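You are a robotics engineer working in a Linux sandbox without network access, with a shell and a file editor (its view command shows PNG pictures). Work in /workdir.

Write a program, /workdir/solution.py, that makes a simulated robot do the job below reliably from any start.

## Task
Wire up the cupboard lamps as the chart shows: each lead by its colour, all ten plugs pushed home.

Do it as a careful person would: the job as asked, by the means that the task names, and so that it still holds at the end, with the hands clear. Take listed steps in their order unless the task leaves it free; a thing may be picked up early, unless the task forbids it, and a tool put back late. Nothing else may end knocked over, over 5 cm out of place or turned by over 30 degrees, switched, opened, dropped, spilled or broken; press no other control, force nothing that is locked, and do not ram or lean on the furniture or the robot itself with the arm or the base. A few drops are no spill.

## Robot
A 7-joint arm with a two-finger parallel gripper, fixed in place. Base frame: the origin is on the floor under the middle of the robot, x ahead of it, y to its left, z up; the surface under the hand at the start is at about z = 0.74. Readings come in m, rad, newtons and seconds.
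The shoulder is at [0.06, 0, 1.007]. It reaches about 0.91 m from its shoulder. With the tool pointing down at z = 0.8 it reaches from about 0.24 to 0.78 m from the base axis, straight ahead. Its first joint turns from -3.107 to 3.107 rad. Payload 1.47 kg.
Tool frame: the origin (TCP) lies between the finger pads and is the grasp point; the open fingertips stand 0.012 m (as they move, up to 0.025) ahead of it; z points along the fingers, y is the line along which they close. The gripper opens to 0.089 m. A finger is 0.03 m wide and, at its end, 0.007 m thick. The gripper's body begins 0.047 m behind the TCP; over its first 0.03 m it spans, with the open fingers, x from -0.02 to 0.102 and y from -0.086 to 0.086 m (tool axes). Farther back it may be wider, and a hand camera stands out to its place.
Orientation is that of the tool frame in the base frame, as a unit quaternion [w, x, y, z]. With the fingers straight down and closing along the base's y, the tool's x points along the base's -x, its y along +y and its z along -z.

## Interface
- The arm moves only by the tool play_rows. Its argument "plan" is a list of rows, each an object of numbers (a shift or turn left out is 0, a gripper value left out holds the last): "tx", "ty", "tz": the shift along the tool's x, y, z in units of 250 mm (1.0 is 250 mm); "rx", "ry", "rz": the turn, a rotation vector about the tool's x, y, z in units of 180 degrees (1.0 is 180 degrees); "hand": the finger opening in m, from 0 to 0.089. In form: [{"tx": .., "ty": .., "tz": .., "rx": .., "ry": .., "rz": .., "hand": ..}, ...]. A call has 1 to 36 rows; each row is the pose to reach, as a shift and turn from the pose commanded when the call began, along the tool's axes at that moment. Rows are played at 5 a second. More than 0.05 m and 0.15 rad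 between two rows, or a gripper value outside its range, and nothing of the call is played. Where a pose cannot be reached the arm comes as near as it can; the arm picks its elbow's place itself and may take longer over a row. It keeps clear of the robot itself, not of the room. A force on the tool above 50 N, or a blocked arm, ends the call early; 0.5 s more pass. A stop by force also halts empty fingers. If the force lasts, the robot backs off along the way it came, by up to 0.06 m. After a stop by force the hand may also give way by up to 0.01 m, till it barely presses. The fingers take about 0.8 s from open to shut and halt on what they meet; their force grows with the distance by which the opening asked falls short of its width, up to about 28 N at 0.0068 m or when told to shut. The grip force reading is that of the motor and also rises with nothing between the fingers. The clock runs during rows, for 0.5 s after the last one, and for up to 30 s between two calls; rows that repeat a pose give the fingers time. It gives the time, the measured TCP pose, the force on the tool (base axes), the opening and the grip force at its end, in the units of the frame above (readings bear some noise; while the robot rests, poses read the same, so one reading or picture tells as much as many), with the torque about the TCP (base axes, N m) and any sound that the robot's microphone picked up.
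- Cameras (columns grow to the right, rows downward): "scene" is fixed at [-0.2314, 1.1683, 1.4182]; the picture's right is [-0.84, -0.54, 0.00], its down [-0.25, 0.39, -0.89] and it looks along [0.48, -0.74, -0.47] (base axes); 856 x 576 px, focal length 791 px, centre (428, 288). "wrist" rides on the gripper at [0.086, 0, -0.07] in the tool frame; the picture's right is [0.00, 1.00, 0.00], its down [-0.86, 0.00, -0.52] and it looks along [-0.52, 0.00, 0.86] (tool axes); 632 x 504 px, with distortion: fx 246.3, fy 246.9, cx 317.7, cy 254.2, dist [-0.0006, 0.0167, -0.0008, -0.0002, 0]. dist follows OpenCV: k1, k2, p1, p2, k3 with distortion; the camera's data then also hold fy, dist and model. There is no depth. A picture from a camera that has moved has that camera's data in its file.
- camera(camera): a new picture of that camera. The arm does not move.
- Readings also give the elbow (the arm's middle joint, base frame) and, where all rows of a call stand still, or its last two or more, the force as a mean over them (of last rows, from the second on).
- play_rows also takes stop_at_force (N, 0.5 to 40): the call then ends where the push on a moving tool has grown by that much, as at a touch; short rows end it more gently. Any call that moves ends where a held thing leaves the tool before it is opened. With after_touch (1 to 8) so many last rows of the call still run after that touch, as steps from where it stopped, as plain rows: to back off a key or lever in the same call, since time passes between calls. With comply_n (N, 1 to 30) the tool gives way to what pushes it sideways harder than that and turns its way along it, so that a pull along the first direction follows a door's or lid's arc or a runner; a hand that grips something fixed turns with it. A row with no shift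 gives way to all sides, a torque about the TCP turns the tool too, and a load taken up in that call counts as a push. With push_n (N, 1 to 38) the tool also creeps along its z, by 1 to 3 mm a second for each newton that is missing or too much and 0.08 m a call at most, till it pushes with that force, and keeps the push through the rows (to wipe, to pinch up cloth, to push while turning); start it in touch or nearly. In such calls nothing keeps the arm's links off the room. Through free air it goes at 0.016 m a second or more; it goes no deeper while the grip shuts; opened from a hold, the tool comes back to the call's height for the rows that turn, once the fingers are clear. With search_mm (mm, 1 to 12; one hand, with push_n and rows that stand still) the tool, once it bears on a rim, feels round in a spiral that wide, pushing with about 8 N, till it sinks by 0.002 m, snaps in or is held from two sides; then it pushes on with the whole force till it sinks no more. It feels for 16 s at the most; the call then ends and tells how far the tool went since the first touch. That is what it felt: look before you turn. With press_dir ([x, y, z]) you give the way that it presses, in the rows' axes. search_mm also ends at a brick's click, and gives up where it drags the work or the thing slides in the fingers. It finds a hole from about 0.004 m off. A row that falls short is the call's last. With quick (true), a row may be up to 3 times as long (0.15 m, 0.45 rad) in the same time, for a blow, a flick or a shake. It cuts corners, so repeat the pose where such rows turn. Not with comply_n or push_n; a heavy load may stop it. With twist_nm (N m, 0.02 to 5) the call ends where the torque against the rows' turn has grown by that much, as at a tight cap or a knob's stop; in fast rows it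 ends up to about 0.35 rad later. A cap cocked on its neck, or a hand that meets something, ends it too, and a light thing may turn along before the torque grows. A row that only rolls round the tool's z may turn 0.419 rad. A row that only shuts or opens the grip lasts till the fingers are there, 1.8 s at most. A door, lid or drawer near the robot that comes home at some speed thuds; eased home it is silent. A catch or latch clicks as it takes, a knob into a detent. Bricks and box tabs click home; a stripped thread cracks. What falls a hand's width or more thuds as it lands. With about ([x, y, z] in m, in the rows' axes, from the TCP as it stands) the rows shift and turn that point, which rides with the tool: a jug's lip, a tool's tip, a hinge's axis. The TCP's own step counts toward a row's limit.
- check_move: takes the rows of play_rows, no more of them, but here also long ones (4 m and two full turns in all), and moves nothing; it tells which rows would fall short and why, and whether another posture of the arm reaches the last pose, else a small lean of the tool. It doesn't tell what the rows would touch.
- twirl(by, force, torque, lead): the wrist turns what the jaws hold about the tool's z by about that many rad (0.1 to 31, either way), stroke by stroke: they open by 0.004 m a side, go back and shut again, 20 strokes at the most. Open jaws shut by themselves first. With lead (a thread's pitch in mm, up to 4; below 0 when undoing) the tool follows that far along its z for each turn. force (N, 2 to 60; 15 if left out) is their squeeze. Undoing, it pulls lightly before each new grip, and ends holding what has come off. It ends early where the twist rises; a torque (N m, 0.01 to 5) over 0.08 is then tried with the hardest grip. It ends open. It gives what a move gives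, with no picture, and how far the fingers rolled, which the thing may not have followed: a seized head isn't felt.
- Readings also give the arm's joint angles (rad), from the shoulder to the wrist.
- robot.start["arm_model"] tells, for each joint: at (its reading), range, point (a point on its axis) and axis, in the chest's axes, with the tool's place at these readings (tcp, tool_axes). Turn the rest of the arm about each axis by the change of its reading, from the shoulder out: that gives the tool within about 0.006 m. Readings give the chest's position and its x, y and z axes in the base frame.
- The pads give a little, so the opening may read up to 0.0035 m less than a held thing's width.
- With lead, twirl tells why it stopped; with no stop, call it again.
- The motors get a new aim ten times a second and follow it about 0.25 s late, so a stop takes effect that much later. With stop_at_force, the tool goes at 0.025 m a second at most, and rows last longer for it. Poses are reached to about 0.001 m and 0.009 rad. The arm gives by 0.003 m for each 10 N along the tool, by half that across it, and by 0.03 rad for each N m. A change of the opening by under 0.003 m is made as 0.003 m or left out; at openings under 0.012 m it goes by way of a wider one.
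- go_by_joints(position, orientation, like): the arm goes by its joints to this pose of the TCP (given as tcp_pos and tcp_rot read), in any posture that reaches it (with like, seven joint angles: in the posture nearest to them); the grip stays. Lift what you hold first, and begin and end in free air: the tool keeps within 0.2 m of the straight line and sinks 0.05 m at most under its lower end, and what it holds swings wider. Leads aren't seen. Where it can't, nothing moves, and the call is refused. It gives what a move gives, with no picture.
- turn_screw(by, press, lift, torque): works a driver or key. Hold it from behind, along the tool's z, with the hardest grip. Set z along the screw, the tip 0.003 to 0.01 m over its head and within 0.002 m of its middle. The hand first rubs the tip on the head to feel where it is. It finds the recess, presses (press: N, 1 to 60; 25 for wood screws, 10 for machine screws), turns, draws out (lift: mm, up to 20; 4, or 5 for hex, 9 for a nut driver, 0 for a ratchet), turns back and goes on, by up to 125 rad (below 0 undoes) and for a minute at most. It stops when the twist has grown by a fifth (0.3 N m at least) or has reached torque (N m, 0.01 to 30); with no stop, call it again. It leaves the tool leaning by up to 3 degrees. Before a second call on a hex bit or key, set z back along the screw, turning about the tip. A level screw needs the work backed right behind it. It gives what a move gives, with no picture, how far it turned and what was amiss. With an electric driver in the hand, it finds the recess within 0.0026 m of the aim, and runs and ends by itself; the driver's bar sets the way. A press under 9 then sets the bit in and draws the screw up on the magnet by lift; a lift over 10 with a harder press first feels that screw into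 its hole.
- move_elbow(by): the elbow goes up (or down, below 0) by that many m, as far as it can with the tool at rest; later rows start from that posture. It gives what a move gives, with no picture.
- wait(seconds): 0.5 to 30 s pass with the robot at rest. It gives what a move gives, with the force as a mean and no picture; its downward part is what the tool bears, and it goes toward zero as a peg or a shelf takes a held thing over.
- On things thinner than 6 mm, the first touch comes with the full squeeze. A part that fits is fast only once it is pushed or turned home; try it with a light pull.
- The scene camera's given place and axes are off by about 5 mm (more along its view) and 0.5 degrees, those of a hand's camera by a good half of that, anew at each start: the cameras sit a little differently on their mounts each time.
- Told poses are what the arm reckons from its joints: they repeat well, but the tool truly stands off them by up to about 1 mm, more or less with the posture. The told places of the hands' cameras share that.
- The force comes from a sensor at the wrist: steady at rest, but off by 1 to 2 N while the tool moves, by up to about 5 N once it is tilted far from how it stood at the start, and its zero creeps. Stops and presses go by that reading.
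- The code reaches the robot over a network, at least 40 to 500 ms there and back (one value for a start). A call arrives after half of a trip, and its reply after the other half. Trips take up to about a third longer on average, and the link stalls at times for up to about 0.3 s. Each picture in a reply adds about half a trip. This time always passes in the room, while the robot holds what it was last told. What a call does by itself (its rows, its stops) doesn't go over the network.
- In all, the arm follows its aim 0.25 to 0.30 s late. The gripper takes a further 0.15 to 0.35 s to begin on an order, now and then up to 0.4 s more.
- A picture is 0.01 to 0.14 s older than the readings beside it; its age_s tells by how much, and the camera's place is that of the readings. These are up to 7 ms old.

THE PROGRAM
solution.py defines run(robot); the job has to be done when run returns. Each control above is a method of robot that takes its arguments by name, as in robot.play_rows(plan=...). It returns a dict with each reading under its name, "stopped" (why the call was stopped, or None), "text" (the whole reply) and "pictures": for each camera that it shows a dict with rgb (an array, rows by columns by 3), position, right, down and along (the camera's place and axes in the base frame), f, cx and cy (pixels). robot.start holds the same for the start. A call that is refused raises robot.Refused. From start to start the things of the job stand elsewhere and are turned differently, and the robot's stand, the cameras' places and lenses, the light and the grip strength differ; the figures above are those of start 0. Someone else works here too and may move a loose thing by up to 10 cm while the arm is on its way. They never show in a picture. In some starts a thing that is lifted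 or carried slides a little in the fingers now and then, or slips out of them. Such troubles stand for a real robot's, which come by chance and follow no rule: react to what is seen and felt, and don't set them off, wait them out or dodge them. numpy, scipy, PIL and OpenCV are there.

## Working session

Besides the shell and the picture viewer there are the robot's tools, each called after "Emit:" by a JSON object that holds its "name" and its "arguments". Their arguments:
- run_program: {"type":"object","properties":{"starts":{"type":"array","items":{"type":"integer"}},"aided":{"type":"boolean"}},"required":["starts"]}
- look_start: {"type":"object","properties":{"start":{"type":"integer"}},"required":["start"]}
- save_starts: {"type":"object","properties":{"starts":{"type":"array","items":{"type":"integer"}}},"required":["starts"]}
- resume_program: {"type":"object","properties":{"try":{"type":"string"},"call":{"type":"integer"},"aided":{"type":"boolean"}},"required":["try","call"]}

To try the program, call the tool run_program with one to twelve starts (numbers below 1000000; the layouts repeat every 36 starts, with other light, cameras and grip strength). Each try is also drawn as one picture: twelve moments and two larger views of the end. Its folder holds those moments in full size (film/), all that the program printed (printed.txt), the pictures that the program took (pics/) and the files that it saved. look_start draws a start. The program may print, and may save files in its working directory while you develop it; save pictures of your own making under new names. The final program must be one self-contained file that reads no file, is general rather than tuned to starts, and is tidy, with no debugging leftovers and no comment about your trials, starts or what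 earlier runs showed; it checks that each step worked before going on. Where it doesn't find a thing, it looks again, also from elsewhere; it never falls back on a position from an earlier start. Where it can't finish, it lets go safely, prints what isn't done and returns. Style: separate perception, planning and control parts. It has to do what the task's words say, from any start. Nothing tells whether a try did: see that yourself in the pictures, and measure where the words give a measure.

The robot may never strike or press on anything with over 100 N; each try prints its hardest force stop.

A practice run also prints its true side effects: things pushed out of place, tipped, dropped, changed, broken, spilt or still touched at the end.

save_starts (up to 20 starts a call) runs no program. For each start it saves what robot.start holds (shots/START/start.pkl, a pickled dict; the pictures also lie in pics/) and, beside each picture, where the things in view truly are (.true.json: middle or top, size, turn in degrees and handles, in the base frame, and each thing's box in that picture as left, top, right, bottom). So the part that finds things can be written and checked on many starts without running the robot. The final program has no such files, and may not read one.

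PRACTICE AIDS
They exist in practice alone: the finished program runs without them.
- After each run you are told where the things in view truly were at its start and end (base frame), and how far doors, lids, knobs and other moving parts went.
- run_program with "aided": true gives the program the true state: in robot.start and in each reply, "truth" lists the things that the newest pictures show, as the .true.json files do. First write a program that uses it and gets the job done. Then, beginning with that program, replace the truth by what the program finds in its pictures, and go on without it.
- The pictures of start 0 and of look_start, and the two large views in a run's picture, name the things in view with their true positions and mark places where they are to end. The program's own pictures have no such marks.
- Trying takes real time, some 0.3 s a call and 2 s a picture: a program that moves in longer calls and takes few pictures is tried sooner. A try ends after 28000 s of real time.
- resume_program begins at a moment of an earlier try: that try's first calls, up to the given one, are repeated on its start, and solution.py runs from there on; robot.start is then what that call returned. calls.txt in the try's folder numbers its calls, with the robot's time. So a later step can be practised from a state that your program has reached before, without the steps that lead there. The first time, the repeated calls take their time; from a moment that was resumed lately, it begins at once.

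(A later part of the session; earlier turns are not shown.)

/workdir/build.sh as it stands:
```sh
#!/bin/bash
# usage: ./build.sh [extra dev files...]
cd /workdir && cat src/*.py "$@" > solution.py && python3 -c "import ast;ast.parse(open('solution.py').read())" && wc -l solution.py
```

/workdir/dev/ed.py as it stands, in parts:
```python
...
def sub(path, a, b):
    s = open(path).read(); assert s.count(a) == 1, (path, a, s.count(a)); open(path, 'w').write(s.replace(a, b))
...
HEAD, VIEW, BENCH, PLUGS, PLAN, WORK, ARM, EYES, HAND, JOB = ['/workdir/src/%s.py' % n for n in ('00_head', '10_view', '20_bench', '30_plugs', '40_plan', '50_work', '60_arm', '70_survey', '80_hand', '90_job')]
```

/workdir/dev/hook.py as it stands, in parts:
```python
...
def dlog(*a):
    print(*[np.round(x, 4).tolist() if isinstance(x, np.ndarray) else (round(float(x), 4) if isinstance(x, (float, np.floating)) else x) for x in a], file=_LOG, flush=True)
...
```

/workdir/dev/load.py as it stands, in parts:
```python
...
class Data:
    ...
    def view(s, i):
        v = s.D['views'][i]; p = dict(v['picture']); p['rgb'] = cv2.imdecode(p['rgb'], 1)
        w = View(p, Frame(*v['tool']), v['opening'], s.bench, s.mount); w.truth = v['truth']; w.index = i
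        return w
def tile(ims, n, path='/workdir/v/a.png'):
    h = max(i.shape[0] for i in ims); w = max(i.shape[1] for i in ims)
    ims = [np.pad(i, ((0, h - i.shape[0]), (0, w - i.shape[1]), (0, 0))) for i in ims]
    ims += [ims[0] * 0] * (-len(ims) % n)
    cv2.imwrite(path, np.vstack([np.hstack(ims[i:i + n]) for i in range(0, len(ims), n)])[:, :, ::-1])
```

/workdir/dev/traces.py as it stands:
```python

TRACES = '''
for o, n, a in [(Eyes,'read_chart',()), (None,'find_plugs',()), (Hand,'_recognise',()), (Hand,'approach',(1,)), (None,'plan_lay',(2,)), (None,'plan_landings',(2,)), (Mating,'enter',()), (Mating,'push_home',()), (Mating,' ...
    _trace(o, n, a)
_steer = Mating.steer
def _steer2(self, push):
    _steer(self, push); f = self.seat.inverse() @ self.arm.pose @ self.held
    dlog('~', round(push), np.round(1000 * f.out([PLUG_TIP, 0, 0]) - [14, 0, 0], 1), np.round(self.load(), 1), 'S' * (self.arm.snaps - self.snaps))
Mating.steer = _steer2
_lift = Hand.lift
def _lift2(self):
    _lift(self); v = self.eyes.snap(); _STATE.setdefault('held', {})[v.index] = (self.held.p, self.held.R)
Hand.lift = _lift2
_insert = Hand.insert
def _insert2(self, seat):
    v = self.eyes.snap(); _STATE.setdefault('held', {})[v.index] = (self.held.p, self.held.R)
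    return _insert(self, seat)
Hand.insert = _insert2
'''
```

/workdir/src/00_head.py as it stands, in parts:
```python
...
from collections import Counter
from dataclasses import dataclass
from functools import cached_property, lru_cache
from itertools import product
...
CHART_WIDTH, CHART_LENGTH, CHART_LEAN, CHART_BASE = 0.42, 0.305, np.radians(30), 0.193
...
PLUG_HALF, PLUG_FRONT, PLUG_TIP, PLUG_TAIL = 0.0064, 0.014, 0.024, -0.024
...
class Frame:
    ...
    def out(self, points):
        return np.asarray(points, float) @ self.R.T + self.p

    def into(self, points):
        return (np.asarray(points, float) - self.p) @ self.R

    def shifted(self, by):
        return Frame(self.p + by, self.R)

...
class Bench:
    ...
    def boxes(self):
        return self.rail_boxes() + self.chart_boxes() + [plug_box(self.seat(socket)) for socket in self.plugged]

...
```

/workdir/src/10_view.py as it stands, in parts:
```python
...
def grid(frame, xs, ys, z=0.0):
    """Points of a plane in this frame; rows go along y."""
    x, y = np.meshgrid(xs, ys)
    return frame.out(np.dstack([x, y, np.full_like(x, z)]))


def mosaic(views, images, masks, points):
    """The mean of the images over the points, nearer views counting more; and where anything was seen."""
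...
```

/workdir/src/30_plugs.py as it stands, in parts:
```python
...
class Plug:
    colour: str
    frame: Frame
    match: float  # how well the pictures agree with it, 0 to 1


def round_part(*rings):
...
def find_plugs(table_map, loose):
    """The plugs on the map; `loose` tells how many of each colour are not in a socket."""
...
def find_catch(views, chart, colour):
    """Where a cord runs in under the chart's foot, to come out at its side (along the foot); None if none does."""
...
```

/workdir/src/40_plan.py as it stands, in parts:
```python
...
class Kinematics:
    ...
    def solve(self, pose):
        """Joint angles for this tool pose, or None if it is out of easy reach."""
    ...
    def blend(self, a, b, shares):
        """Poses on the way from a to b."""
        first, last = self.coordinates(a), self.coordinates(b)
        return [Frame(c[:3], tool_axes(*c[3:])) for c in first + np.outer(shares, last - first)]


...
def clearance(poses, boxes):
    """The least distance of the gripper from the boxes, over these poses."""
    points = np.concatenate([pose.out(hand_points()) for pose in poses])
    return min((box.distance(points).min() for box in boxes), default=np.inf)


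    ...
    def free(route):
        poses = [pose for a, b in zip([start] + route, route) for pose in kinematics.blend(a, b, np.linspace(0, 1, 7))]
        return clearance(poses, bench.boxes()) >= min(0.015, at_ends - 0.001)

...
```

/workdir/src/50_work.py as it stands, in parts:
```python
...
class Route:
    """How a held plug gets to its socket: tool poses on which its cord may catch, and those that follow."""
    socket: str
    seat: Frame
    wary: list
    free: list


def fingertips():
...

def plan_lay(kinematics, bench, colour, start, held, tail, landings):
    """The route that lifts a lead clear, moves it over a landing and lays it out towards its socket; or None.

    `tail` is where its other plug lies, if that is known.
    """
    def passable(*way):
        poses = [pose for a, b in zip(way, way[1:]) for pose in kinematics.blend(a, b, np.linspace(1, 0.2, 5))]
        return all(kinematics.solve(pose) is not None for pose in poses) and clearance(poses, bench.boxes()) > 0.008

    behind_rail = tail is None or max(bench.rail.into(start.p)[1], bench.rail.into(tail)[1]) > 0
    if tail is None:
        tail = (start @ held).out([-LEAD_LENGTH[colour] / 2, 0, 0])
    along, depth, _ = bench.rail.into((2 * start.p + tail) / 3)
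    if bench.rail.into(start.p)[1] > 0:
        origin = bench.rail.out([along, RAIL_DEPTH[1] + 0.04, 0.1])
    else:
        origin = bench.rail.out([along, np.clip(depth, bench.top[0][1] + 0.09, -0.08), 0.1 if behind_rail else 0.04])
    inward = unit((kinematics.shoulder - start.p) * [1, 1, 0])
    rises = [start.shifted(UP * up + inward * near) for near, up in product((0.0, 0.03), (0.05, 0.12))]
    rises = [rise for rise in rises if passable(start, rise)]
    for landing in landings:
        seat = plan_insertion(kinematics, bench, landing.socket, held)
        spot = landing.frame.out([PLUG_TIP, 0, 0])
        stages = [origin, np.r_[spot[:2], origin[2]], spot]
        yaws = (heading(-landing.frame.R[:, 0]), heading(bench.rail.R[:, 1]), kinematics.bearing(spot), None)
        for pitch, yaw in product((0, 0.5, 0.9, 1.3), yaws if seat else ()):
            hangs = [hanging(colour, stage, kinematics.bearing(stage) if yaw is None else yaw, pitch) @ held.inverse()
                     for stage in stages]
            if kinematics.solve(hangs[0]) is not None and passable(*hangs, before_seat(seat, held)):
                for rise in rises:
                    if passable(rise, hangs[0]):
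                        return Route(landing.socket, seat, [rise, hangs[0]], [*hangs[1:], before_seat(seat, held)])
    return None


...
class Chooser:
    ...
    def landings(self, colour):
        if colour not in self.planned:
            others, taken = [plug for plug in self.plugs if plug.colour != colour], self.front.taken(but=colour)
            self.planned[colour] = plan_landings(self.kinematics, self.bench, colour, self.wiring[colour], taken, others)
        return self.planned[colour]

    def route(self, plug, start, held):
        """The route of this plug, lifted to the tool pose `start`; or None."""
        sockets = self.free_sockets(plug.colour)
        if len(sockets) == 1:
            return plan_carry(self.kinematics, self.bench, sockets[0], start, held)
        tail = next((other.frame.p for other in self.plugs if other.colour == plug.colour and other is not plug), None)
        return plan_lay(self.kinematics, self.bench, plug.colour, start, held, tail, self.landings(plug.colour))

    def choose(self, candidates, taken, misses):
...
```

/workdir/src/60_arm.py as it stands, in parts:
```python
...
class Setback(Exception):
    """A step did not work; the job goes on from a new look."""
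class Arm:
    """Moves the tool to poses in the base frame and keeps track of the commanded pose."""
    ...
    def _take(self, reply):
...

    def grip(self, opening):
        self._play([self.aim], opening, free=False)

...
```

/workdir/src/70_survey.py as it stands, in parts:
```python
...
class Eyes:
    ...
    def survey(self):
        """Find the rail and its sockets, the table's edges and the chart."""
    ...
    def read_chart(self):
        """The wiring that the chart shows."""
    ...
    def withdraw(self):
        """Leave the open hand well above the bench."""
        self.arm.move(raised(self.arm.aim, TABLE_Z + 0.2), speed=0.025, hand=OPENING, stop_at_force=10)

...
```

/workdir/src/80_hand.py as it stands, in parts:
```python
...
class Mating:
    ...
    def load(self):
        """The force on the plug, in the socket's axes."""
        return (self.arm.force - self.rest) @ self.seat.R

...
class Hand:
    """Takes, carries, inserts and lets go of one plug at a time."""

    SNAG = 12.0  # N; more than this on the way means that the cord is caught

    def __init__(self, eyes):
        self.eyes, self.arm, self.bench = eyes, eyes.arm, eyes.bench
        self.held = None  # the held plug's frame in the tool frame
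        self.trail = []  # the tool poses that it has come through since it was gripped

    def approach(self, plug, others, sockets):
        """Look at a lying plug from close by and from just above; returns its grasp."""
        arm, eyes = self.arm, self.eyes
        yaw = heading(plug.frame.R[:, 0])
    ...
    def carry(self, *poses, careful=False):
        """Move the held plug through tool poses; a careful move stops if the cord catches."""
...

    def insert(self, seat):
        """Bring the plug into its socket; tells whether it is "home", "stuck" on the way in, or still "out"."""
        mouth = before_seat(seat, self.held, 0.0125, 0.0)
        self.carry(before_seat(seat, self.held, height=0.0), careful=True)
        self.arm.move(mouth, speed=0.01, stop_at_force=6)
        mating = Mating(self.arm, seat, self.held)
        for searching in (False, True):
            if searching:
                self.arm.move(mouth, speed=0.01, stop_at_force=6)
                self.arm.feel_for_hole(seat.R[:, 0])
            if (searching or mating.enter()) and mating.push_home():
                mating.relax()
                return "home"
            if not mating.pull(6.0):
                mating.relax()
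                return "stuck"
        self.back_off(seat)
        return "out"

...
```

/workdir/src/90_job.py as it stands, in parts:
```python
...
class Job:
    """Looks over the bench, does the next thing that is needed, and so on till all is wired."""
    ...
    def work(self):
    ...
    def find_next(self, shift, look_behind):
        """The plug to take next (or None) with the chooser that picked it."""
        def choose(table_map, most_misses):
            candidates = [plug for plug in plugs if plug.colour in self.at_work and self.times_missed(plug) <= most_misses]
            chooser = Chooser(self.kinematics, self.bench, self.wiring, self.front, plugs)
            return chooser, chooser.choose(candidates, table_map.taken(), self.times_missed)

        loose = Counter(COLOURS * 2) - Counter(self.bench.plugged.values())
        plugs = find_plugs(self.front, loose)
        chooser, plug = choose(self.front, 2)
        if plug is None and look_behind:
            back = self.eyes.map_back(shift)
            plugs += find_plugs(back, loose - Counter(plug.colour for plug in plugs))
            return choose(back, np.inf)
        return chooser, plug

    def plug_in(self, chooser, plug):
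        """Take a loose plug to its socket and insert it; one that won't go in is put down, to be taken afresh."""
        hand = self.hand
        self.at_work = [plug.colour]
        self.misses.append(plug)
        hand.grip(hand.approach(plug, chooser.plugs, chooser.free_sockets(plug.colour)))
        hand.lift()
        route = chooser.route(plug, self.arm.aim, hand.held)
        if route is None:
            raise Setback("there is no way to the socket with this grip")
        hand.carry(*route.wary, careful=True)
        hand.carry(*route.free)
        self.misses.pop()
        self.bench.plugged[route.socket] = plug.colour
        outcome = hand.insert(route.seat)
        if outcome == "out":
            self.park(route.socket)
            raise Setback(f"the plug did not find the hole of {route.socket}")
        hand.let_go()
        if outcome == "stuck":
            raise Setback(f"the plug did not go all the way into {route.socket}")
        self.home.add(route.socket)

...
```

```bash
cd /workdir && cat dev/sh.py dev/ca0.py dev/load.py dev/ed.py dev/lg.py dev/mkstate.py; ls; ls runs 2>/dev/null | tail -40
```

```text
exec(open('/workdir/dev/load.py').read())
import sys
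d=Data('/workdir/runs/'+sys.argv[1]); b=d.bench; ims=[]
idx=eval(sys.argv[2]) if len(sys.argv)>2 else range(len(d.D['views']))
for i in idx:
    v=d.view(i)
    pts=grid(b.chart,np.arange(0.05,0.35,0.0008),np.arange(0.1,-0.12,-0.0008),0.003)
    im=v.sample(v.rgb,pts); im=(255*(im/255.)**0.7).astype(np.uint8).copy()
    cv2.circle(im,(200,125),3,(255,0,0),-1); cv2.putText(im,str(i),(5,20),0,0.7,(255,255,0),2); ims.append(im)
tile(ims,4)
exec(open('/workdir/dev/load.py').read())
import sys,re
for run in sorted(sum([glob.glob('/workdir/runs/%s_*/data.pkl'%r) for r in sys.argv[1:]],[])):
    d=Data(run[:-9]); b=d.bench
    idx=[i for i,v in enumerate(d.D['views']) if abs(b.rail.into(v['picture']['position'])[2]-0.3)<0.08 and b.rail.into(v['picture']['position'])[1]>0.0]
    runs_=[]
    for i in idx:
        if runs_ and runs_[-1][-1]==i-1: runs_[-1].append(i)
        else: runs_.append([i])
    r=[x for x in runs_ if len(x)>=4]
    if not r: print(run,runs_); continue
    r=r[-1]
    if '017' in run: n=len(d.D['views']); r=list(range(n-8,n-4)) if 'start5' in run else list(range(11,18))
    for rr in ([r[-4:]] if '017' not in run else [r[k:k+4] for k in range(len(r)-3)]):
        vs=[d.view(i) for i in rr]
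        (l,f),(rt,bk)=b.top
        m=TableMap(vs,b.rail,(l,rt),(0,bk),PLUG_HALF)
        print(run[14:-9], rr, [np.round(b.rail.into(v.camera.p),2).tolist() for v in vs][::3], {c:find_catch(vs,b.chart,c) for c in COLOURS if find_catch(vs,b.chart,c)}, [(np.round(b.chart.into(p.frame.p)[:2],3).tolist(),round(p.match,2)) for p in find_plugs(m,Counter(blue=2))])
import glob, pickle
exec(''.join(open(f).read() for f in sorted(glob.glob('/workdir/src/*.py'))))
np.set_printoptions(precision=4, suppress=True, linewidth=170)
class Data:
    def __init__(s, d):
        D = pickle.load(open(d + '/data.pkl', 'rb')); s.D = D; s.extra = D['extra']; s.mount = D['mount']
        s.bench = Bench(); s.bench.rail = D['rail'] and Frame(*D['rail']); s.bench.chart = D['chart'] and Frame(*D['chart']); s.bench.top = D['top']
    def view(s, i):
        v = s.D['views'][i]; p = dict(v['picture']); p['rgb'] = cv2.imdecode(p['rgb'], 1)
        w = View(p, Frame(*v['tool']), v['opening'], s.bench, s.mount); w.truth = v['truth']; w.index = i
        return w
def tile(ims, n, path='/workdir/v/a.png'):
    h = max(i.shape[0] for i in ims); w = max(i.shape[1] for i in ims)
    ims = [np.pad(i, ((0, h - i.shape[0]), (0, w - i.shape[1]), (0, 0))) for i in ims]
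    ims += [ims[0] * 0] * (-len(ims) % n)
    cv2.imwrite(path, np.vstack([np.hstack(ims[i:i + n]) for i in range(0, len(ims), n)])[:, :, ::-1])
import re
def sub(path, a, b):
    s = open(path).read(); assert s.count(a) == 1, (path, a, s.count(a)); open(path, 'w').write(s.replace(a, b))
def func(path, name, new, indent=''):
    s = open(path).read()
    m = re.search(r'^%sdef %s\(.*?(?=^%s(?:def |class |@)|^# ====|^(?:def|class) |\Z)' % (indent, name, indent), s, flags=re.S | re.M); assert m, name
    tail = '\n' * (len(m.group(0)) - len(m.group(0).rstrip('\n')))
    open(path, 'w').write(s[:m.start()] + (new.strip('\n') + tail if new else '') + s[m.end():])
HEAD, VIEW, BENCH, PLUGS, PLAN, WORK, ARM, EYES, HAND, JOB = ['/workdir/src/%s.py' % n for n in ('00_head', '10_view', '20_bench', '30_plugs', '40_plan', '50_work', '60_arm', '70_survey', '80_hand', '90_job')]
#!/usr/bin/env python3
"""lg.py RUN [from to]: compact log view; without range a digest.  RUN may be a prefix like 014"""
import sys,re,glob,os
def short(l):
    l=re.sub(r"'stops so far[^']*',? ?",'',l); l=l.replace('the force on the tool changed by as much as was asked','force').replace("; the commanded pose now lies on the row's line, as far along as the tool got",' (line)').replace("{'stop_at_force': ",'{').replace(', ',',').replace('.0,',',').replace('.0]',']')
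    l=re.sub(r'(?<![0-9])0\.','.',l)
    return l[:260]
runs=sorted(glob.glob(f'/workdir/runs/{sys.argv[1]}')) or sorted(glob.glob(f'/workdir/runs/{sys.argv[1]}_*'),key=lambda r:int(r.split('start')[-1]))
for run in runs:
  L=open(run+'/log.txt').read().split('\n')
  if len(sys.argv)>2:
    a,b=int(sys.argv[2]),int(sys.argv[3]); n=0
    for i,l in enumerate(L):
        m=re.match(r'  #(\d+)',l)
        if m: n=int(m.group(1))
        if a<=n<=b and 'find_plugs' not in l and not (i+1<len(L) and L[i+1].startswith('~')): print(short(l))
  else:
    n=0; out=os.path.basename(run)+':'; snapped=False; t=0
    for l in L:
        m=re.match(r'  #(\d+)',l)
        if m: n=int(m.group(1))
        m=re.search(r' t ([0-9.]+) ',l)
        if m: t=m.group(1)
        if l.startswith('> approach'): out+=f" |{n} {l.split()[2][:3]}"; snapped=False
        elif l.startswith('~') and l.rstrip().endswith('S') and not snapped:
            v=re.findall(r'\[([^\]]*)\]',l); out+=' %.0fN'%-float(v[1].split(',')[0]); snapped=True
        elif l.startswith('> enter') and 'False' in l: out+=' miss'
        elif l.startswith('> feel'): out+=' feel'
        elif l.startswith('> push_home') and 'False' in l: out+=' nosnap'
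        elif l.startswith('> inspect_socket'): out+=' insp('+l[17:].replace(' -> ',' ')+')'
        elif l.startswith(('> press_home','> unplug')): out+=' '+l[2:].split(' ->')[0]; snapped=False
        elif l.startswith('! step'): out+=f" !{n}"+l.split('SETBACK')[-1][:60]+'\n   '
        elif l.startswith(('Trace','  File','*')) : out+='\n'+l
        elif l.startswith('real'): out+=f' t={t} real={float(l.split()[1]):.0f} '+' '.join(l.split()[2:]).replace(' ','=',1)
        if 'stopped' in l and 'passed its limit' in l: out+=f' HARD#{n}'
        if 'out of reach,' in l: out+=f' OOR#{n}'
        if 'heard' in l and 'snap' not in l: out+=' (%s#%d)'%(re.search(r"heard: ([^']*)",l).group(1),n)
    print(out[:2500])
#!/usr/bin/env python3
"""mkstate.py RUN : write dev/state.py with the surveyed state of that run embedded"""
import sys,pickle,re
run=sys.argv[1]; s=int(re.search(r'start(\d+)',run).group(1))
D=pickle.load(open(f'/workdir/runs/{run}/data.pkl','rb'))
S=pickle.load(open(f'/workdir/shots/{s%36}/start.pkl','rb'))
import numpy as np
L=lambda x:[np.asarray(y).tolist() for y in x]
st={k:S[k] for k in ('arm_model','chest position','chest axes')}
import json
st=json.loads(json.dumps(st,default=lambda a:np.asarray(a).tolist()))
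open('/workdir/dev/state.py','w').write(f'''
def resumed_job(robot, plugged=()):
    robot.start = dict(robot.start); robot.start.update({st!r})
    job = Job(robot); b = job.bench
    b.rail = Frame(*map(np.array, {L(D['rail'])!r})); b.chart = Frame(*map(np.array, {L(D['chart'])!r})); b.top = {np.array(D['top']).tolist()!r}
    job.eyes.mount = np.array({D['mount'].tolist()!r})
    job.wiring = {{'black': ['power unit OUT', 'dimmer IN'], 'grey': ['dimmer OUT', 'splitter IN'], 'red': ['splitter C', 'sink lamp'], 'yellow': ['splitter B', 'rack lamp'], 'blue': ['splitter A', 'coffee lamp']}}
    for c in plugged:
        for s in job.wiring.get(c, [c]): b.plugged[s] = [k for k, v in job.wiring.items() if s in v][0]
    return job
''')
build.sh
dev
pics
runs
shots
solution.py
src
start0
v
006_start5
009_start0
010_start0
010_start1
010_start11
010_start21
010_start27
010_start5
011_start0
011_start21
011_start5
012_start0
013_start0
014_start0
014_start1
014_start2
014_start3
014_start4
014_start6
014_start7
014_start8
015_start10
015_start11
015_start12
015_start13
015_start2
015_start6
015_start7
015_start9
016_start5
017_start24
017_start32
017_start5
018_start5
019_start5
020_start32
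021_start32
022_start32
023_start32
024_start5
```

```bash
cd /workdir && cat > dev/ov.py <<'E'
exec(open('/workdir/dev/load.py').read())
import sys
ims=[]
for run in sys.argv[1:]:
    d=Data('/workdir/runs/'+run); b=d.bench
    idx=[i for i,v in enumerate(d.D['views']) if abs(b.rail.into(v['picture']['position'])[2]-0.3)<0.05 and b.rail.into(v['picture']['position'])[1]>0.05]
    vs=[d.view(i) for i in idx[-4:]]
    pts=grid(b.rail,np.arange(-0.25,0.85,0.001),np.arange(0.34,-0.02,-0.001),0.003)
    im=mosaic(vs,[v.rgb for v in vs],[v.open_sight for v in vs],pts)[0]
    im=(255*(im/255.)**0.7).astype(np.uint8).copy()
    for x in (-0.21,0.21):
        p=b.rail.into(b.chart.out([x,0,0])); cv2.circle(im,(int((p[0]+0.25)*1000),int((0.34-p[1])*1000)),3,(255,0,0),-1)
    print(run,idx,b.rail.into(b.chart.p),np.round(b.top,3))
    ims.append(im)
tile(ims,1)
E
python3 dev/ov.py 017_start5 017_start32 017_start24
```

```text
017_start5 [9, 13, 14, 15, 16] [0.2319 0.2183 0.    ] [[-0.308 -0.236]
 [ 0.896  0.3  ]]
017_start32 [13, 14, 15, 16] [0.1666 0.204  0.    ] [[-0.304 -0.236]
 [ 0.9    0.3  ]]
017_start24 [13, 14, 15, 16] [0.337  0.1873 0.    ] [[-0.304 -0.236]
 [ 0.956  0.3  ]]
```

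View /workdir/v/a.png

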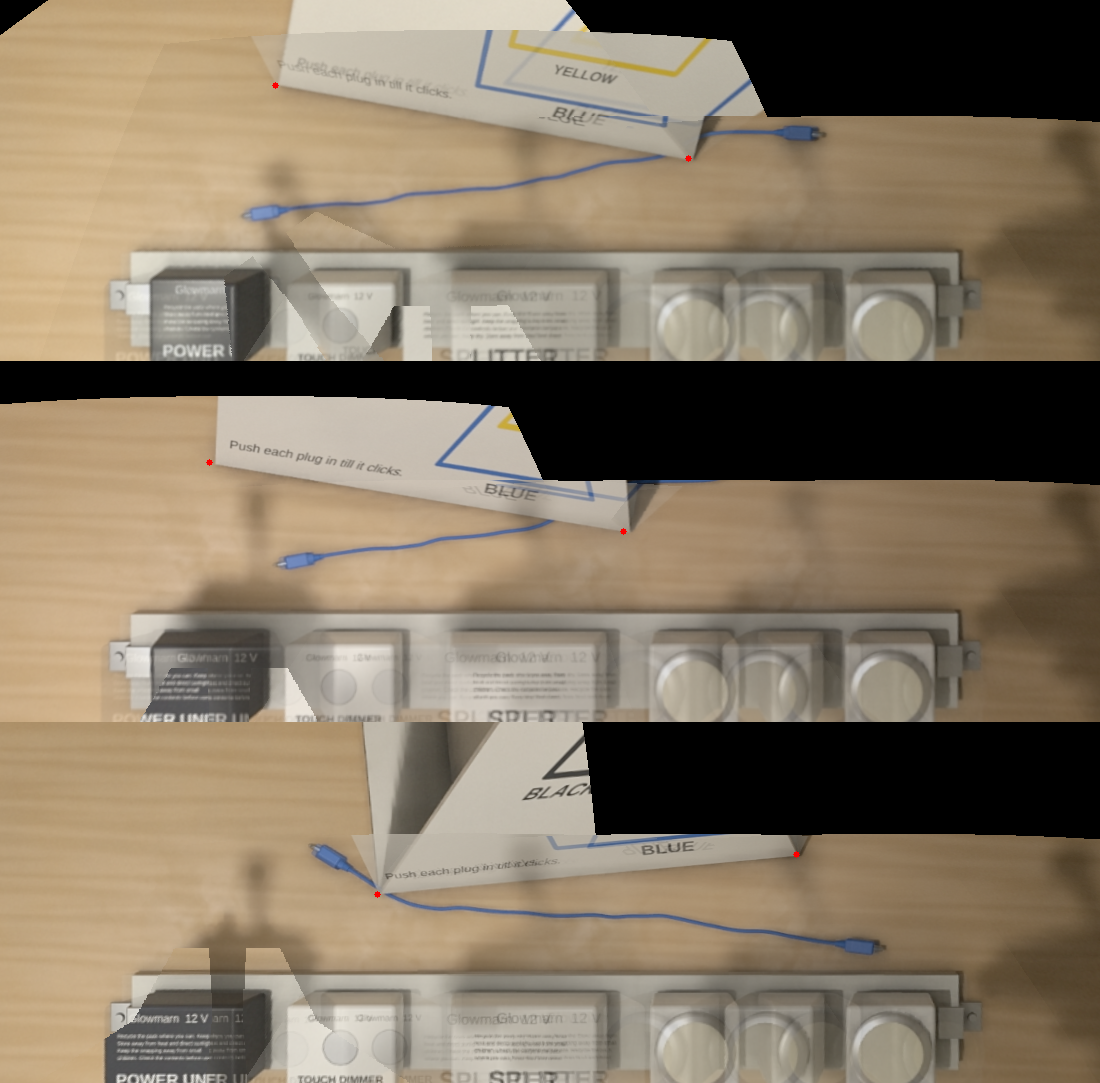

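```bash
cd /workdir && grep '^\*' runs/023_start32/log.txt | cut -c1-200; echo; grep '^\*' runs/024_start5/log.txt | cut -c1-200
```

```text
* start tcp [-100.0, -80.0, 31.0] F [0.3, 0.0, 0.3] [('blue', [-105, -81], ''), ('blue', [403, 100], ''), ('wiri', [6, 95], -99.0)]
* over tcp [-95.0, -55.0, 31.0] F [0.1, 0.2, 0.7] [('blue', [-100, -57], ''), ('blue', [403, 100], ''), ('wiri', [6, 95], -99.0)]
* B 0.170 tcp [293.0, -29.0, 206.0] F [-0.4, 0.4, -0.8] [('blue', [287, -31], ''), ('blue', [405, 89], ''), ('wiri', [42, 96], -95.0)]
* B 0.203 tcp [325.0, -29.0, 207.0] F [-0.4, 0.2, -0.7] [('blue', [319, -32], ''), ('blue', [408, 92], ''), ('wiri', [69, 93], -93.0)]
* B 0.235 tcp [357.0, -29.0, 207.0] F [-0.3, 0.1, -0.3] [('blue', [352, -31], ''), ('blue', [412, 94], ''), ('wiri', [97, 87], -92.0)]
* over tcp [3.0, -44.0, 30.0] F [0.4, 0.4, 0.6] [('blue', [-2, -46], ''), ('blue', [424, 109], ''), ('wiri', [97, 87], -92.0)]
* A 0.210 tcp [-37.0, -46.0, 31.0] F [1.6, 0.4, 0.5] [('blue', [-42, -47], ''), ('blue', [426, 109], ''), ('wiri', [59, 82], -97.0)]
* A 0.185 tcp [-61.0, -46.0, 31.0] F [1.3, 0.5, 0.1] [('blue', [-66, -47], ''), ('blue', [425, 110], ''), ('wiri', [34, 82], -101.0)]
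* over tcp [299.0, -27.0, 196.0] F [0.2, -0.4, -0.3] [('blue', [294, -29], ''), ('blue', [428, 94], ''), ('wiri', [34, 82], -101.0)]
* B 0.202 tcp [324.0, -28.0, 207.0] F [-0.7, 0.1, -0.4] [('blue', [319, -31], ''), ('blue', [428, 94], ''), ('wiri', [47, 85], -98.0)]
* B 0.218 tcp [340.0, -29.0, 208.0] F [-0.7, 0.4, -0.5] [('blue', [335, -31], ''), ('blue', [429, 95], ''), ('wiri', [61, 85], -97.0)]
* B 0.235 tcp [357.0, -29.0, 207.0] F [-0.3, 0.5, -0.2] [('blue', [352, -31], ''), ('blue', [430, 96], ''), ('wiri', [75, 86], -95.0)]
* over tcp [3.0, -43.0, 31.0] F [0.0, 0.0, 1.0] [('blue', [-2, -45], ''), ('blue', [435, 113], ''), ('wiri', [75, 86], -95.0)]
* A 0.210 tcp [-37.0, -44.0, 31.0] F [1.8, 0.4, 0.2] [('blue', [-42, -46], ''), ('blue', [436, 113], ''), ('wiri', [46, 85], -99.0)]
* A 0.185 tcp [-61.0, -45.0, 32.0] F [1.6, 0.4, 0.4] [('blue', [-66, -47], ''), ('blue', [427, 110], ''), ('wiri', [23, 84], -103.0)]
* over tcp [298.0, -28.0, 196.0] F [0.6, 0.3, 0.1] [('blue', [293, -30], ''), ('blue', [430, 94], ''), ('wiri', [23, 84], -103.0)]
* B 0.202 tcp [324.0, -30.0, 208.0] F [-0.4, 0.2, -0.4] [('blue', [319, -32], ''), ('blue', [430, 94], ''), ('wiri', [35, 88], -101.0)]
* B 0.218 tcp [340.0, -29.0, 207.0] F [-0.3, -0.4, -0.1] [('blue', [335, -31], ''), ('blue', [431, 95], ''), ('wiri', [46, 91], -99.0)]
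* B 0.235 tcp [357.0, -29.0, 207.0] F [-0.0, 0.6, 0.2] [('blue', [352, -31], ''), ('blue', [433, 96], ''), ('wiri', [61, 91], -97.0)]
* over tcp [3.0, -42.0, 30.0] F [0.2, -0.1, 1.3] [('blue', [-2, -44], ''), ('blue', [437, 112], ''), ('wiri', [61, 91], -97.0)]
* A 0.210 tcp [-36.0, -45.0, 31.0] F [1.2, 0.2, 0.5] [('blue', [-42, -47], ''), ('blue', [437, 112], ''), ('wiri', [35, 89], -101.0)]
* A 0.185 tcp [-61.0, -45.0, 30.0] F [1.4, 0.4, 0.3] [('blue', [-66, -47], ''), ('blue', [429, 109], ''), ('wiri', [13, 90], -105.0)]

* L 0.114
* start tcp [310.0, 37.0, 40.0] F [0.0, 0.0, -0.2] [('blue', [-198, -127], ''), ('blue', [316, 44], ''), ('wiri', [4, 95], -100.0)]
* B tcp [322.0, -3.0, 114.0] F [-0.6, 0.4, -1.5] [('blue', [-155, -115], ''), ('blue', [327, 3], ''), ('wiri', [52, 83], -99.0)]
* over tcp [239.0, -32.0, 43.0] F [0.5, 0.1, 0.2] [('blue', [-156, -115], ''), ('blue', [245, -26], ''), ('wiri', [50, 83], -99.0)]
* A 0.210 tcp [157.0, -32.0, 41.0] F [1.4, 0.0, 0.0] [('blue', [-192, -113], ''), ('blue', [162, -25], ''), ('wiri', [-18, 93], -103.0)]
* A 0.185 tcp [132.0, -32.0, 41.0] F [0.7, 0.1, -0.1] [('blue', [-202, -112], ''), ('blue', [137, -26], ''), ('wiri', [-39, 98], -105.0)]
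* B tcp [321.0, -3.0, 115.0] F [-0.4, 0.2, -1.5] [('blue', [-149, -100], ''), ('blue', [327, 4], ''), ('wiri', [51, 90], -98.0)]
* over tcp [238.0, -31.0, 44.0] F [0.9, 0.3, 0.0] [('blue', [-147, -100], ''), ('blue', [243, -25], ''), ('wiri', [51, 90], -98.0)]
* A 0.210 tcp [145.0, -31.0, 42.0] F [1.1, 0.1, -0.2] [('blue', [-177, -100], ''), ('blue', [150, -25], ''), ('wiri', [-5, 91], -104.0)]
* A 0.185 tcp [120.0, -31.0, 42.0] F [1.3, -0.1, -0.2] [('blue', [-195, -99], ''), ('blue', [126, -25], ''), ('wiri', [-25, 94], -105.0)]
* B tcp [321.0, -3.0, 115.0] F [-0.5, 0.2, -1.3] [('blue', [-148, -94], ''), ('blue', [327, 3], ''), ('wiri', [37, 100], -98.0)]
* over tcp [238.0, -31.0, 44.0] F [0.1, 0.0, -0.1] [('blue', [-140, -92], ''), ('blue', [243, -25], ''), ('wiri', [37, 100], -98.0)]
* A 0.210 tcp [132.0, -31.0, 41.0] F [0.2, 0.1, -0.2] [('blue', [-169, -94], ''), ('blue', [138, -25], ''), ('wiri', [17, 95], -101.0)]
* A 0.185 tcp [108.0, -31.0, 42.0] F [0.2, 0.1, -0.1] [('blue', [-178, -94], ''), ('blue', [113, -25], ''), ('wiri', [17, 95], -101.0)]
* B tcp [322.0, -4.0, 115.0] F [0.0, 0.0, -0.3] [('blue', [-59, -77], ''), ('blue', [327, 3], ''), ('wiri', [17, 95], -101.0)]
* over tcp [238.0, -31.0, 43.0] F [0.1, -0.1, -0.3] [('blue', [-70, -78], ''), ('blue', [243, -25], ''), ('wiri', [17, 95], -101.0)]
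* A 0.210 tcp [129.0, -31.0, 42.0] F [0.2, 0.2, -0.1] [('blue', [-73, -64], ''), ('blue', [135, -25], ''), ('wiri', [17, 95], -101.0)]
* A 0.185 tcp [105.0, -31.0, 42.0] F [0.3, 0.2, -0.2] [('blue', [-73, -64], ''), ('blue', [110, -25], ''), ('wiri', [17, 95], -101.0)]
* B tcp [322.0, -3.0, 115.0] F [0.0, 0.0, -0.3] [('blue', [-46, -60], ''), ('blue', [327, 3], ''), ('wiri', [17, 95], -101.0)]
* over tcp [238.0, -31.0, 43.0] F [0.0, -0.1, -0.1] [('blue', [-46, -60], ''), ('blue', [243, -25], ''), ('wiri', [17, 95], -101.0)]
* A 0.210 tcp [129.0, -31.0, 41.0] F [0.2, -0.2, 0.0] [('blue', [-47, -59], ''), ('blue', [135, -25], ''), ('wiri', [17, 95], -101.0)]
* A 0.185 tcp [104.0, -31.0, 41.0] F [0.1, -0.1, 0.0] [('blue', [-47, -59], ''), ('blue', [109, -25], ''), ('wiri', [17, 95], -101.0)]
```

```bash
cd /workdir && ls shots/0 shots/0/pics && python3 - <<'E'
import json,glob,numpy as np
t=json.load(open(glob.glob('/workdir/shots/0/pics/*scene.true.json')[0]))
t=t['things'] if isinstance(t,dict) else t
for x in t: print({k:v for k,v in x.items() if k!='box'})
E
```

```text
shots/0:
pics
start.pkl

shots/0/pics:
000_scene.json
000_scene.png
000_scene.true.json
000_wrist.json
000_wrist.png
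000_wrist.true.json
{'name': 'black lead', 'centre': [0.28, 0.359, 0.745], 'corners': [[0.248, 0.286, 0.746], [0.248, 0.286, 0.746], [0.312, 0.433, 0.748], [0.312, 0.433, 0.748]], 'top_z': 0.748}
{'name': 'black plug', 'centre': [0.32, 0.453, 0.747], 'size': [0.013, 0.013, 0.048], 'yaw': -113.0, 'tilt': 88, 'foot_top_z': [0.74, 0.754]}
{'name': 'black plug', 'centre': [0.24, 0.266, 0.746], 'size': [0.013, 0.013, 0.048], 'yaw': 156.0, 'tilt': 90, 'foot_top_z': [0.74, 0.753]}
{'name': 'grey lead', 'centre': [0.288, 0.427, 0.743], 'corners': [[0.261, 0.502, 0.746], [0.314, 0.351, 0.746], [0.314, 0.351, 0.746], [0.261, 0.502, 0.746]], 'top_z': 0.746}
{'name': 'grey plug', 'centre': [0.254, 0.523, 0.746], 'size': [0.013, 0.013, 0.048], 'yaw': -63.0, 'tilt': 90, 'foot_top_z': [0.74, 0.753]}
{'name': 'grey plug', 'centre': [0.321, 0.33, 0.746], 'size': [0.013, 0.013, 0.048], 'yaw': 133.0, 'tilt': 90, 'foot_top_z': [0.74, 0.753]}
{'name': 'red lead', 'centre': [0.345, 0.051, 0.743], 'corners': [[0.329, 0.14, 0.746], [0.355, -0.038, 0.746], [0.355, -0.038, 0.746], [0.329, 0.14, 0.746]], 'top_z': 0.746}
{'name': 'red plug', 'centre': [0.325, 0.161, 0.746], 'size': [0.013, 0.013, 0.048], 'yaw': -99.0, 'tilt': 90, 'foot_top_z': [0.74, 0.753]}
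{'name': 'red plug', 'centre': [0.357, -0.06, 0.746], 'size': [0.013, 0.013, 0.048], 'yaw': -80.0, 'tilt': 90, 'foot_top_z': [0.74, 0.753]}
{'name': 'yellow lead', 'centre': [0.376, 0.033, 0.743], 'corners': [[0.374, 0.198, 0.746], [0.375, -0.132, 0.746], [0.375, -0.132, 0.746], [0.374, 0.198, 0.746]], 'top_z': 0.746}
{'name': 'yellow plug', 'centre': [0.374, 0.219, 0.746], 'size': [0.013, 0.013, 0.048], 'yaw': -171.0, 'tilt': 90, 'foot_top_z': [0.74, 0.753]}
{'name': 'yellow plug', 'centre': [0.375, -0.154, 0.746], 'size': [0.013, 0.013, 0.048], 'yaw': -131.0, 'tilt': 90, 'foot_top_z': [0.74, 0.753]}
{'name': 'blue lead', 'centre': [0.622, 0.186, 0.742], 'corners': [[0.571, -0.059, 0.746], [0.571, -0.059, 0.746], [0.673, 0.431, 0.746], [0.673, 0.431, 0.746]], 'top_z': 0.746}
{'name': 'blue plug', 'centre': [0.677, 0.452, 0.746], 'size': [0.013, 0.013, 0.048], 'yaw': -180.0, 'tilt': 90, 'foot_top_z': [0.74, 0.753]}
{'name': 'blue plug', 'centre': [0.567, -0.08, 0.746], 'size': [0.013, 0.013, 0.048], 'yaw': -153.0, 'tilt': 90, 'foot_top_z': [0.74, 0.753]}
{'name': 'wiring chart', 'centre': [0.735, 0.169, 0.873], 'size': [0.42, 0.193, 0.265], 'yaw': -100.0, 'tilt': 0, 'foot_top_z': [0.74, 1.005]}
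```

```bash
cd /workdir && python3 - <<'E'
import json,glob,numpy as np
for s in range(36):
    t=json.load(open(glob.glob(f'/workdir/shots/{s}/pics/*scene.true.json')[0]))
    t=t['things'] if isinstance(t,dict) else t
    ch=[x for x in t if 'chart' in x['name']][0]
    a=np.radians(ch['yaw']); ex=np.array([np.cos(a),np.sin(a)]); ey=np.array([-np.sin(a),np.cos(a)])
    foot=np.array(ch['centre'][:2])-ey*0.0965
    out=[]
    for c in ('black','grey','red','yellow','blue'):
        P=[x['centre'][:2] for x in t if x['name']==c+' plug']
        if len(P)<2 or any(p[0]>foot[0]-0.17 for p in P):
            out.append((c,[(int(1000*(p-foot)@ex),int(1000*(p-foot)@ey),round(np.hypot(p[0]-0.06,p[1]),2)) for p in np.array(P)]))
    print(s,np.round(foot,3),ch['yaw'],out)
E
```

```text
0 [0.64  0.186] -100.0 [('blue', [(-268, -9, np.float64(0.76)), (274, -25, np.float64(0.51))])]Traceback (most recent call last):
  File "<stdin>", line 5, in <module>
IndexError: list index out of range
```

```bash
cd /workdir && python3 - <<'E'
import json,glob,numpy as np
for s in range(36):
    t=[]
    for f in glob.glob(f'/workdir/shots/{s}/pics/*.true.json'):
        u=json.load(open(f)); t+=u['things'] if isinstance(u,dict) else u
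    ch=[x for x in t if 'chart' in x['name']]
    B=sorted({tuple(x['centre'][:2]) for x in t if x['name']=='blue plug'})
    if not ch: print(s,'nochart',B); continue
    ch=ch[0]
    a=np.radians(ch['yaw']); ex=np.array([np.cos(a),np.sin(a)]); ey=np.array([-np.sin(a),np.cos(a)])
    foot=np.array(ch['centre'][:2])-ey*0.0965
    far=[(x['name'],x['centre'][:2]) for x in t if 'plug' in x['name'] and 'blue' not in x['name'] and x['centre'][0]>foot[0]-0.2]
    print(s,np.round(foot,3),ch['yaw'],[(p,int(1000*(p-foot)@ex),int(1000*(p-foot)@ey),float(round(np.hypot(p[0]-0.06,p[1]),2))) for p in B], len(far))
E
```

```text
0 [0.64  0.186] -100.0 [((0.567, -0.08), 274, -25, 0.51), ((0.677, 0.452), -268, -9, 0.76)] 0
1 nochart [(0.681, 0.535), (0.723, -0.007)]
2 nochart [(0.606, 0.564), (0.69, 0.027)]
3 nochart [(0.664, -0.047), (0.674, 0.497)]
4 nochart [(0.553, 0.476), (0.565, -0.068)]
5 nochart [(0.757, 0.477), (0.836, -0.058)]
6 nochart [(0.566, 0.525), (0.619, -0.016)]
7 nochart [(0.766, -0.108), (0.799, 0.435)]
8 nochart [(0.691, -0.117), (0.734, 0.425)]
9 nochart [(0.757, 0.353), (0.808, -0.188)]
10 nochart [(0.598, -0.077), (0.611, 0.467)]
11 nochart [(0.756, 0.426)]
12 [0.743 0.096] -79.0 [((0.65, 0.392), -308, -35, 0.71), ((0.659, -0.152), 226, -129, 0.62)] 0
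13 nochart [(0.597, 0.334), (0.621, -0.209)]
14 nochart [(0.712, 0.352), (0.727, -0.191)]
15 nochart [(0.626, -0.102), (0.676, 0.439)]
16 nochart [(0.655, 0.555), (0.732, 0.017)]
17 nochart [(0.726, 0.545), (0.801, 0.006)]
18 nochart [(0.714, 0.507), (0.759, -0.035)]
19 [0.677 0.168] -88.0 [((0.549, -0.078), 241, -136, 0.5), ((0.635, 0.459), -292, -31, 0.74)] 0
20 nochart [(0.566, 0.447), (0.584, -0.096)]
21 [0.732 0.07 ] -85.0 [((0.682, -0.027), 91, -58, 0.62), ((0.701, 0.516), -447, 8, 0.82)] 0
22 nochart [(0.752, 0.445), (0.781, -0.097)]
23 nochart [(0.648, 0.611), (0.664, 0.068)]
24 [0.667 0.204] -85.0 [((0.596, -0.067), 263, -94, 0.54), ((0.684, 0.462), -255, 39, 0.78)] 0
25 nochart [(0.674, 0.563), (0.726, 0.022)]
26 nochart [(0.702, -0.103), (0.764, 0.437)]
27 [0.679 0.33 ] -91.0 [((0.62, 0.063), 267, -53, 0.56), ((0.658, 0.605), -274, -25, 0.85)] 0
28 nochart [(0.679, 0.578), (0.71, 0.035)]
29 nochart [(0.658, 0.488), (0.702, -0.053)]
30 nochart [(0.709, -0.072), (0.717, 0.472)]
31 nochart [(0.649, 0.522), (0.705, -0.019)]
32 [0.682 0.318] -99.0 [((0.62, 0.443), -113, -80, 0.71), ((0.716, -0.089), 396, 97, 0.66)] 0
33 nochart [(0.747, 0.382), (0.786, -0.16)]
34 nochart [(0.606, 0.461), (0.651, -0.081)]
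35 nochart [(0.59, 0.47), (0.641, -0.07)]
```

```bash
cd /workdir && cp -r src dev/bak/src_1815 && cat > /tmp/e.py <<'E'
exec(open('/workdir/dev/ed.py').read())
sub(PLUGS, '''    match: float  # how well the pictures agree with it, 0 to 1
''', '''    match: float  # how well the pictures agree with it, 0 to 1
    catch: float = None  # where along the chart's foot its cord is pinched, if it is
''')
sub(WORK, '''    wary: list
    free: list
''', '''    wary: list
    free: list
    strokes: tuple = ()  # what it takes beforehand to work its cord loose
''')
sub(WORK, '''def plan_lay(kinematics, bench, colour, start, held, tail, landings):''', '''def passable(kinematics, bench, *way):
    """Whether the hand can go through these poses, clear of what stands on the bench."""
    poses = [pose for a, b in zip(way, way[1:]) for pose in kinematics.blend(a, b, np.linspace(1, 0.2, 5))]
    return all(kinematics.solve(pose) is not None for pose in poses) and clearance(poses, bench.boxes()) > 0.008


def plan_rocking(kinematics, bench, plug, start, held):
    """Strokes that walk a pinched cord along the chart's foot and out at its corner; or None.

    A straight pull only drags the chart. So each stroke passes the corner, tugs low along the foot and then
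    high beyond the corner, which shifts the chart to and fro about its place.
    """
    chart, half, side = bench.chart, CHART_WIDTH / 2, np.sign(plug.catch)
    lying = plug.frame.out([PLUG_TAIL, 0, 0])
    length = np.linalg.norm(lying - chart.out([plug.catch, 0, 0]))
    from_behind = side * chart.into(lying)[0] > half

    def tail_at(along, before, height):
        return start.shifted(chart.out([side * along, -before, height]) - (start @ held).out([PLUG_TAIL, 0, 0]))

    corner, high = tail_at(half + 0.01, 0.028, 0.025), tail_at(half + 0.025 + 0.6 * length, 0.0, 0.8 * length)
    depths = np.maximum(half - abs(plug.catch) - 0.012 * np.arange(12), 0.0)
    lows = [tail_at(half - 0.025 - length + from_behind * (depth + 0.02), 0.028, 0.018) for depth in depths]
    if passable(kinematics, bench, start, corner, lows[-1], high, corner):
        return [(corner, low, high) for low in lows]
    return None


def plan_lay(kinematics, bench, colour, start, held, tail, landings):''')
sub(WORK, '''    def passable(*way):
        poses = [pose for a, b in zip(way, way[1:]) for pose in kinematics.blend(a, b, np.linspace(1, 0.2, 5))]
        return all(kinematics.solve(pose) is not None for pose in poses) and clearance(poses, bench.boxes()) > 0.008

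    behind_rail''', '''    free = partial(passable, kinematics, bench)
    behind_rail''')
sub(WORK, 'if passable(start, rise)]', 'if free(start, rise)]')
sub(WORK, 'and passable(*hangs, before_seat', 'and free(*hangs, before_seat')
sub(WORK, 'if passable(rise, hangs[0]):', 'if free(rise, hangs[0]):')
sub(HEAD, 'from functools import cached_property, lru_cache', 'from functools import cached_property, lru_cache, partial')
sub(HEAD, 'from dataclasses import dataclass', 'from dataclasses import dataclass, replace')
sub(WORK, '''        return plan_lay(self.kinematics, self.bench, plug.colour, start, held, tail, self.landings(plug.colour))
''', '''        strokes = () if plug.catch is None else plan_rocking(self.kinematics, self.bench, plug, start, held)
        if strokes is None:
            return None
        start = strokes[-1][-1] if strokes else start
        route = plan_lay(self.kinematics, self.bench, plug.colour, start, held, tail, self.landings(plug.colour))
        return route and replace(route, strokes=strokes)
''')
sub(ARM, '''    def grip(self, opening):''', '''    def steady_force(self):
        self._take(self.robot.wait(seconds=1.0))
        return self.force

    def grip(self, opening):''')
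sub(HAND, '''    def insert(self, seat):''', '''    def rock(self, strokes):
        """Tug a pinched cord to and fro till it has been slack both ways twice running."""
        lifted, slack = list(self.trail), 0
        for corner, low, high in strokes:
            self.carry(corner, low, careful=True)
            force = self.arm.steady_force()
            self.carry(high, careful=True)
            self.trail = lifted + [corner, high]
            slack = slack + 1 if np.linalg.norm(self.arm.steady_force() - force) < self.TUG else 0
            if slack == 2:
                return
        raise Setback("the cord is still pinched under the chart")

    def insert(self, seat):''')
sub(HAND, '''    SNAG = 12.0  # N; more than this on the way means that the cord is caught
''', '''    SNAG = 12.0  # N; more than this on the way means that the cord is caught
    TUG = 0.8  # N; a cord that drags the chart pulls harder than this
''')
sub(JOB, '''            plugs += find_plugs(back, loose - Counter(plug.colour for plug in plugs))
''', '''            plugs += [replace(plug, catch=find_catch(back.views, self.bench.chart, plug.colour))
                      for plug in find_plugs(back, loose - Counter(plug.colour for plug in plugs))]
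''')
sub(JOB, '''        hand.carry(*route.wary, careful=True)
''', '''        if route.strokes:
            hand.rock(route.strokes)
        hand.carry(*route.wary, careful=True)
''')
E
python3 /tmp/e.py && cat > dev/x6.py <<'E'
_sf = Arm.steady_force
def _sf2(self):
    f = _sf(self); j = _STATE['job']; b = j.bench
    self.robot.camera(camera='scene'); tr = self.robot.truth or []
    tr = tr['things'] if isinstance(tr, dict) else tr
    s = [(t['name'][:4], np.round(b.chart.into(t['centre']) * 1000).astype(int).tolist()[:2], t.get('yaw') if 'chart' in t['name'] else '') for t in tr if 'chart' in t['name'] or t['name'] == 'blue plug']
    dlog('*', 'tcp', np.round(1000 * b.chart.into(self.pose.p)), 'F', np.round(f @ b.chart.R, 2), s)
    return f
Arm.steady_force = _sf2
def run(robot):
    job = Job(robot); _STATE['job'] = job
    job.eyes.survey(); job.wiring = job.eyes.read_chart()
    job.leads_to_do = lambda: ['blue'] if not job.home.issuperset(job.wiring['blue']) else []
    job.MOST_STEPS = 4
    try: job.work()
    finally: del _STATE['job']
    job.eyes.withdraw()
E
./build.sh dev/traces.py dev/x6.py dev/hook.py; cat dev/pl0.py | head -40
```

```text
1987 solution.py
exec(open('/workdir/dev/load.py').read())
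import sys, time
W = {'black': ['power unit OUT', 'dimmer IN'], 'grey': ['dimmer OUT', 'splitter IN'], 'red': ['splitter C', 'sink lamp'], 'yellow': ['splitter B', 'rack lamp'], 'blue': ['splitter A', 'coffee lamp']}
for run, fi, bi in (('014_start7', 10, 81), ('014_start2', 10, None), ('014_start6', 10, None)):
    d = Data('/workdir/runs/' + run); b = d.bench; s = int(run.split('start')[1])
    kin = Kinematics(pickle.load(open(f'/workdir/shots/{s}/start.pkl', 'rb'))); t = time.time()
    (l, f), (r, bk) = b.top
    front = TableMap([d.view(fi + k) for k in range(4)], b.rail, (l, r), (f, 0.1), PLUG_HALF)
    plugs = find_plugs(front, Counter(COLOURS * 2))
    if bi: plugs += find_plugs(TableMap([d.view(bi + k) for k in range(4)], b.rail, (l, r), (0, bk), PLUG_HALF), Counter(blue=2))
    print(run, round(time.time() - t, 1)); ch = Chooser(kin, b, W, front, plugs)
    for p in plugs:
        t = time.time(); g = plan_grasp(kin, b, p.frame, front.taken(), plugs, W[p.colour]); r = g and ch.route(p, g.hover(), g.held)
        print('  ', p.colour, b.rail.into(p.frame.p)[:2].round(3), round(p.match, 2), g and round(g.cost, 2), r and r.socket, [round(x.cost, 2) for x in ch.landings(p.colour)][:4], round(time.time() - t, 1))
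    print(ch.choose(plugs, front.taken(), lambda p: 0).colour)
```

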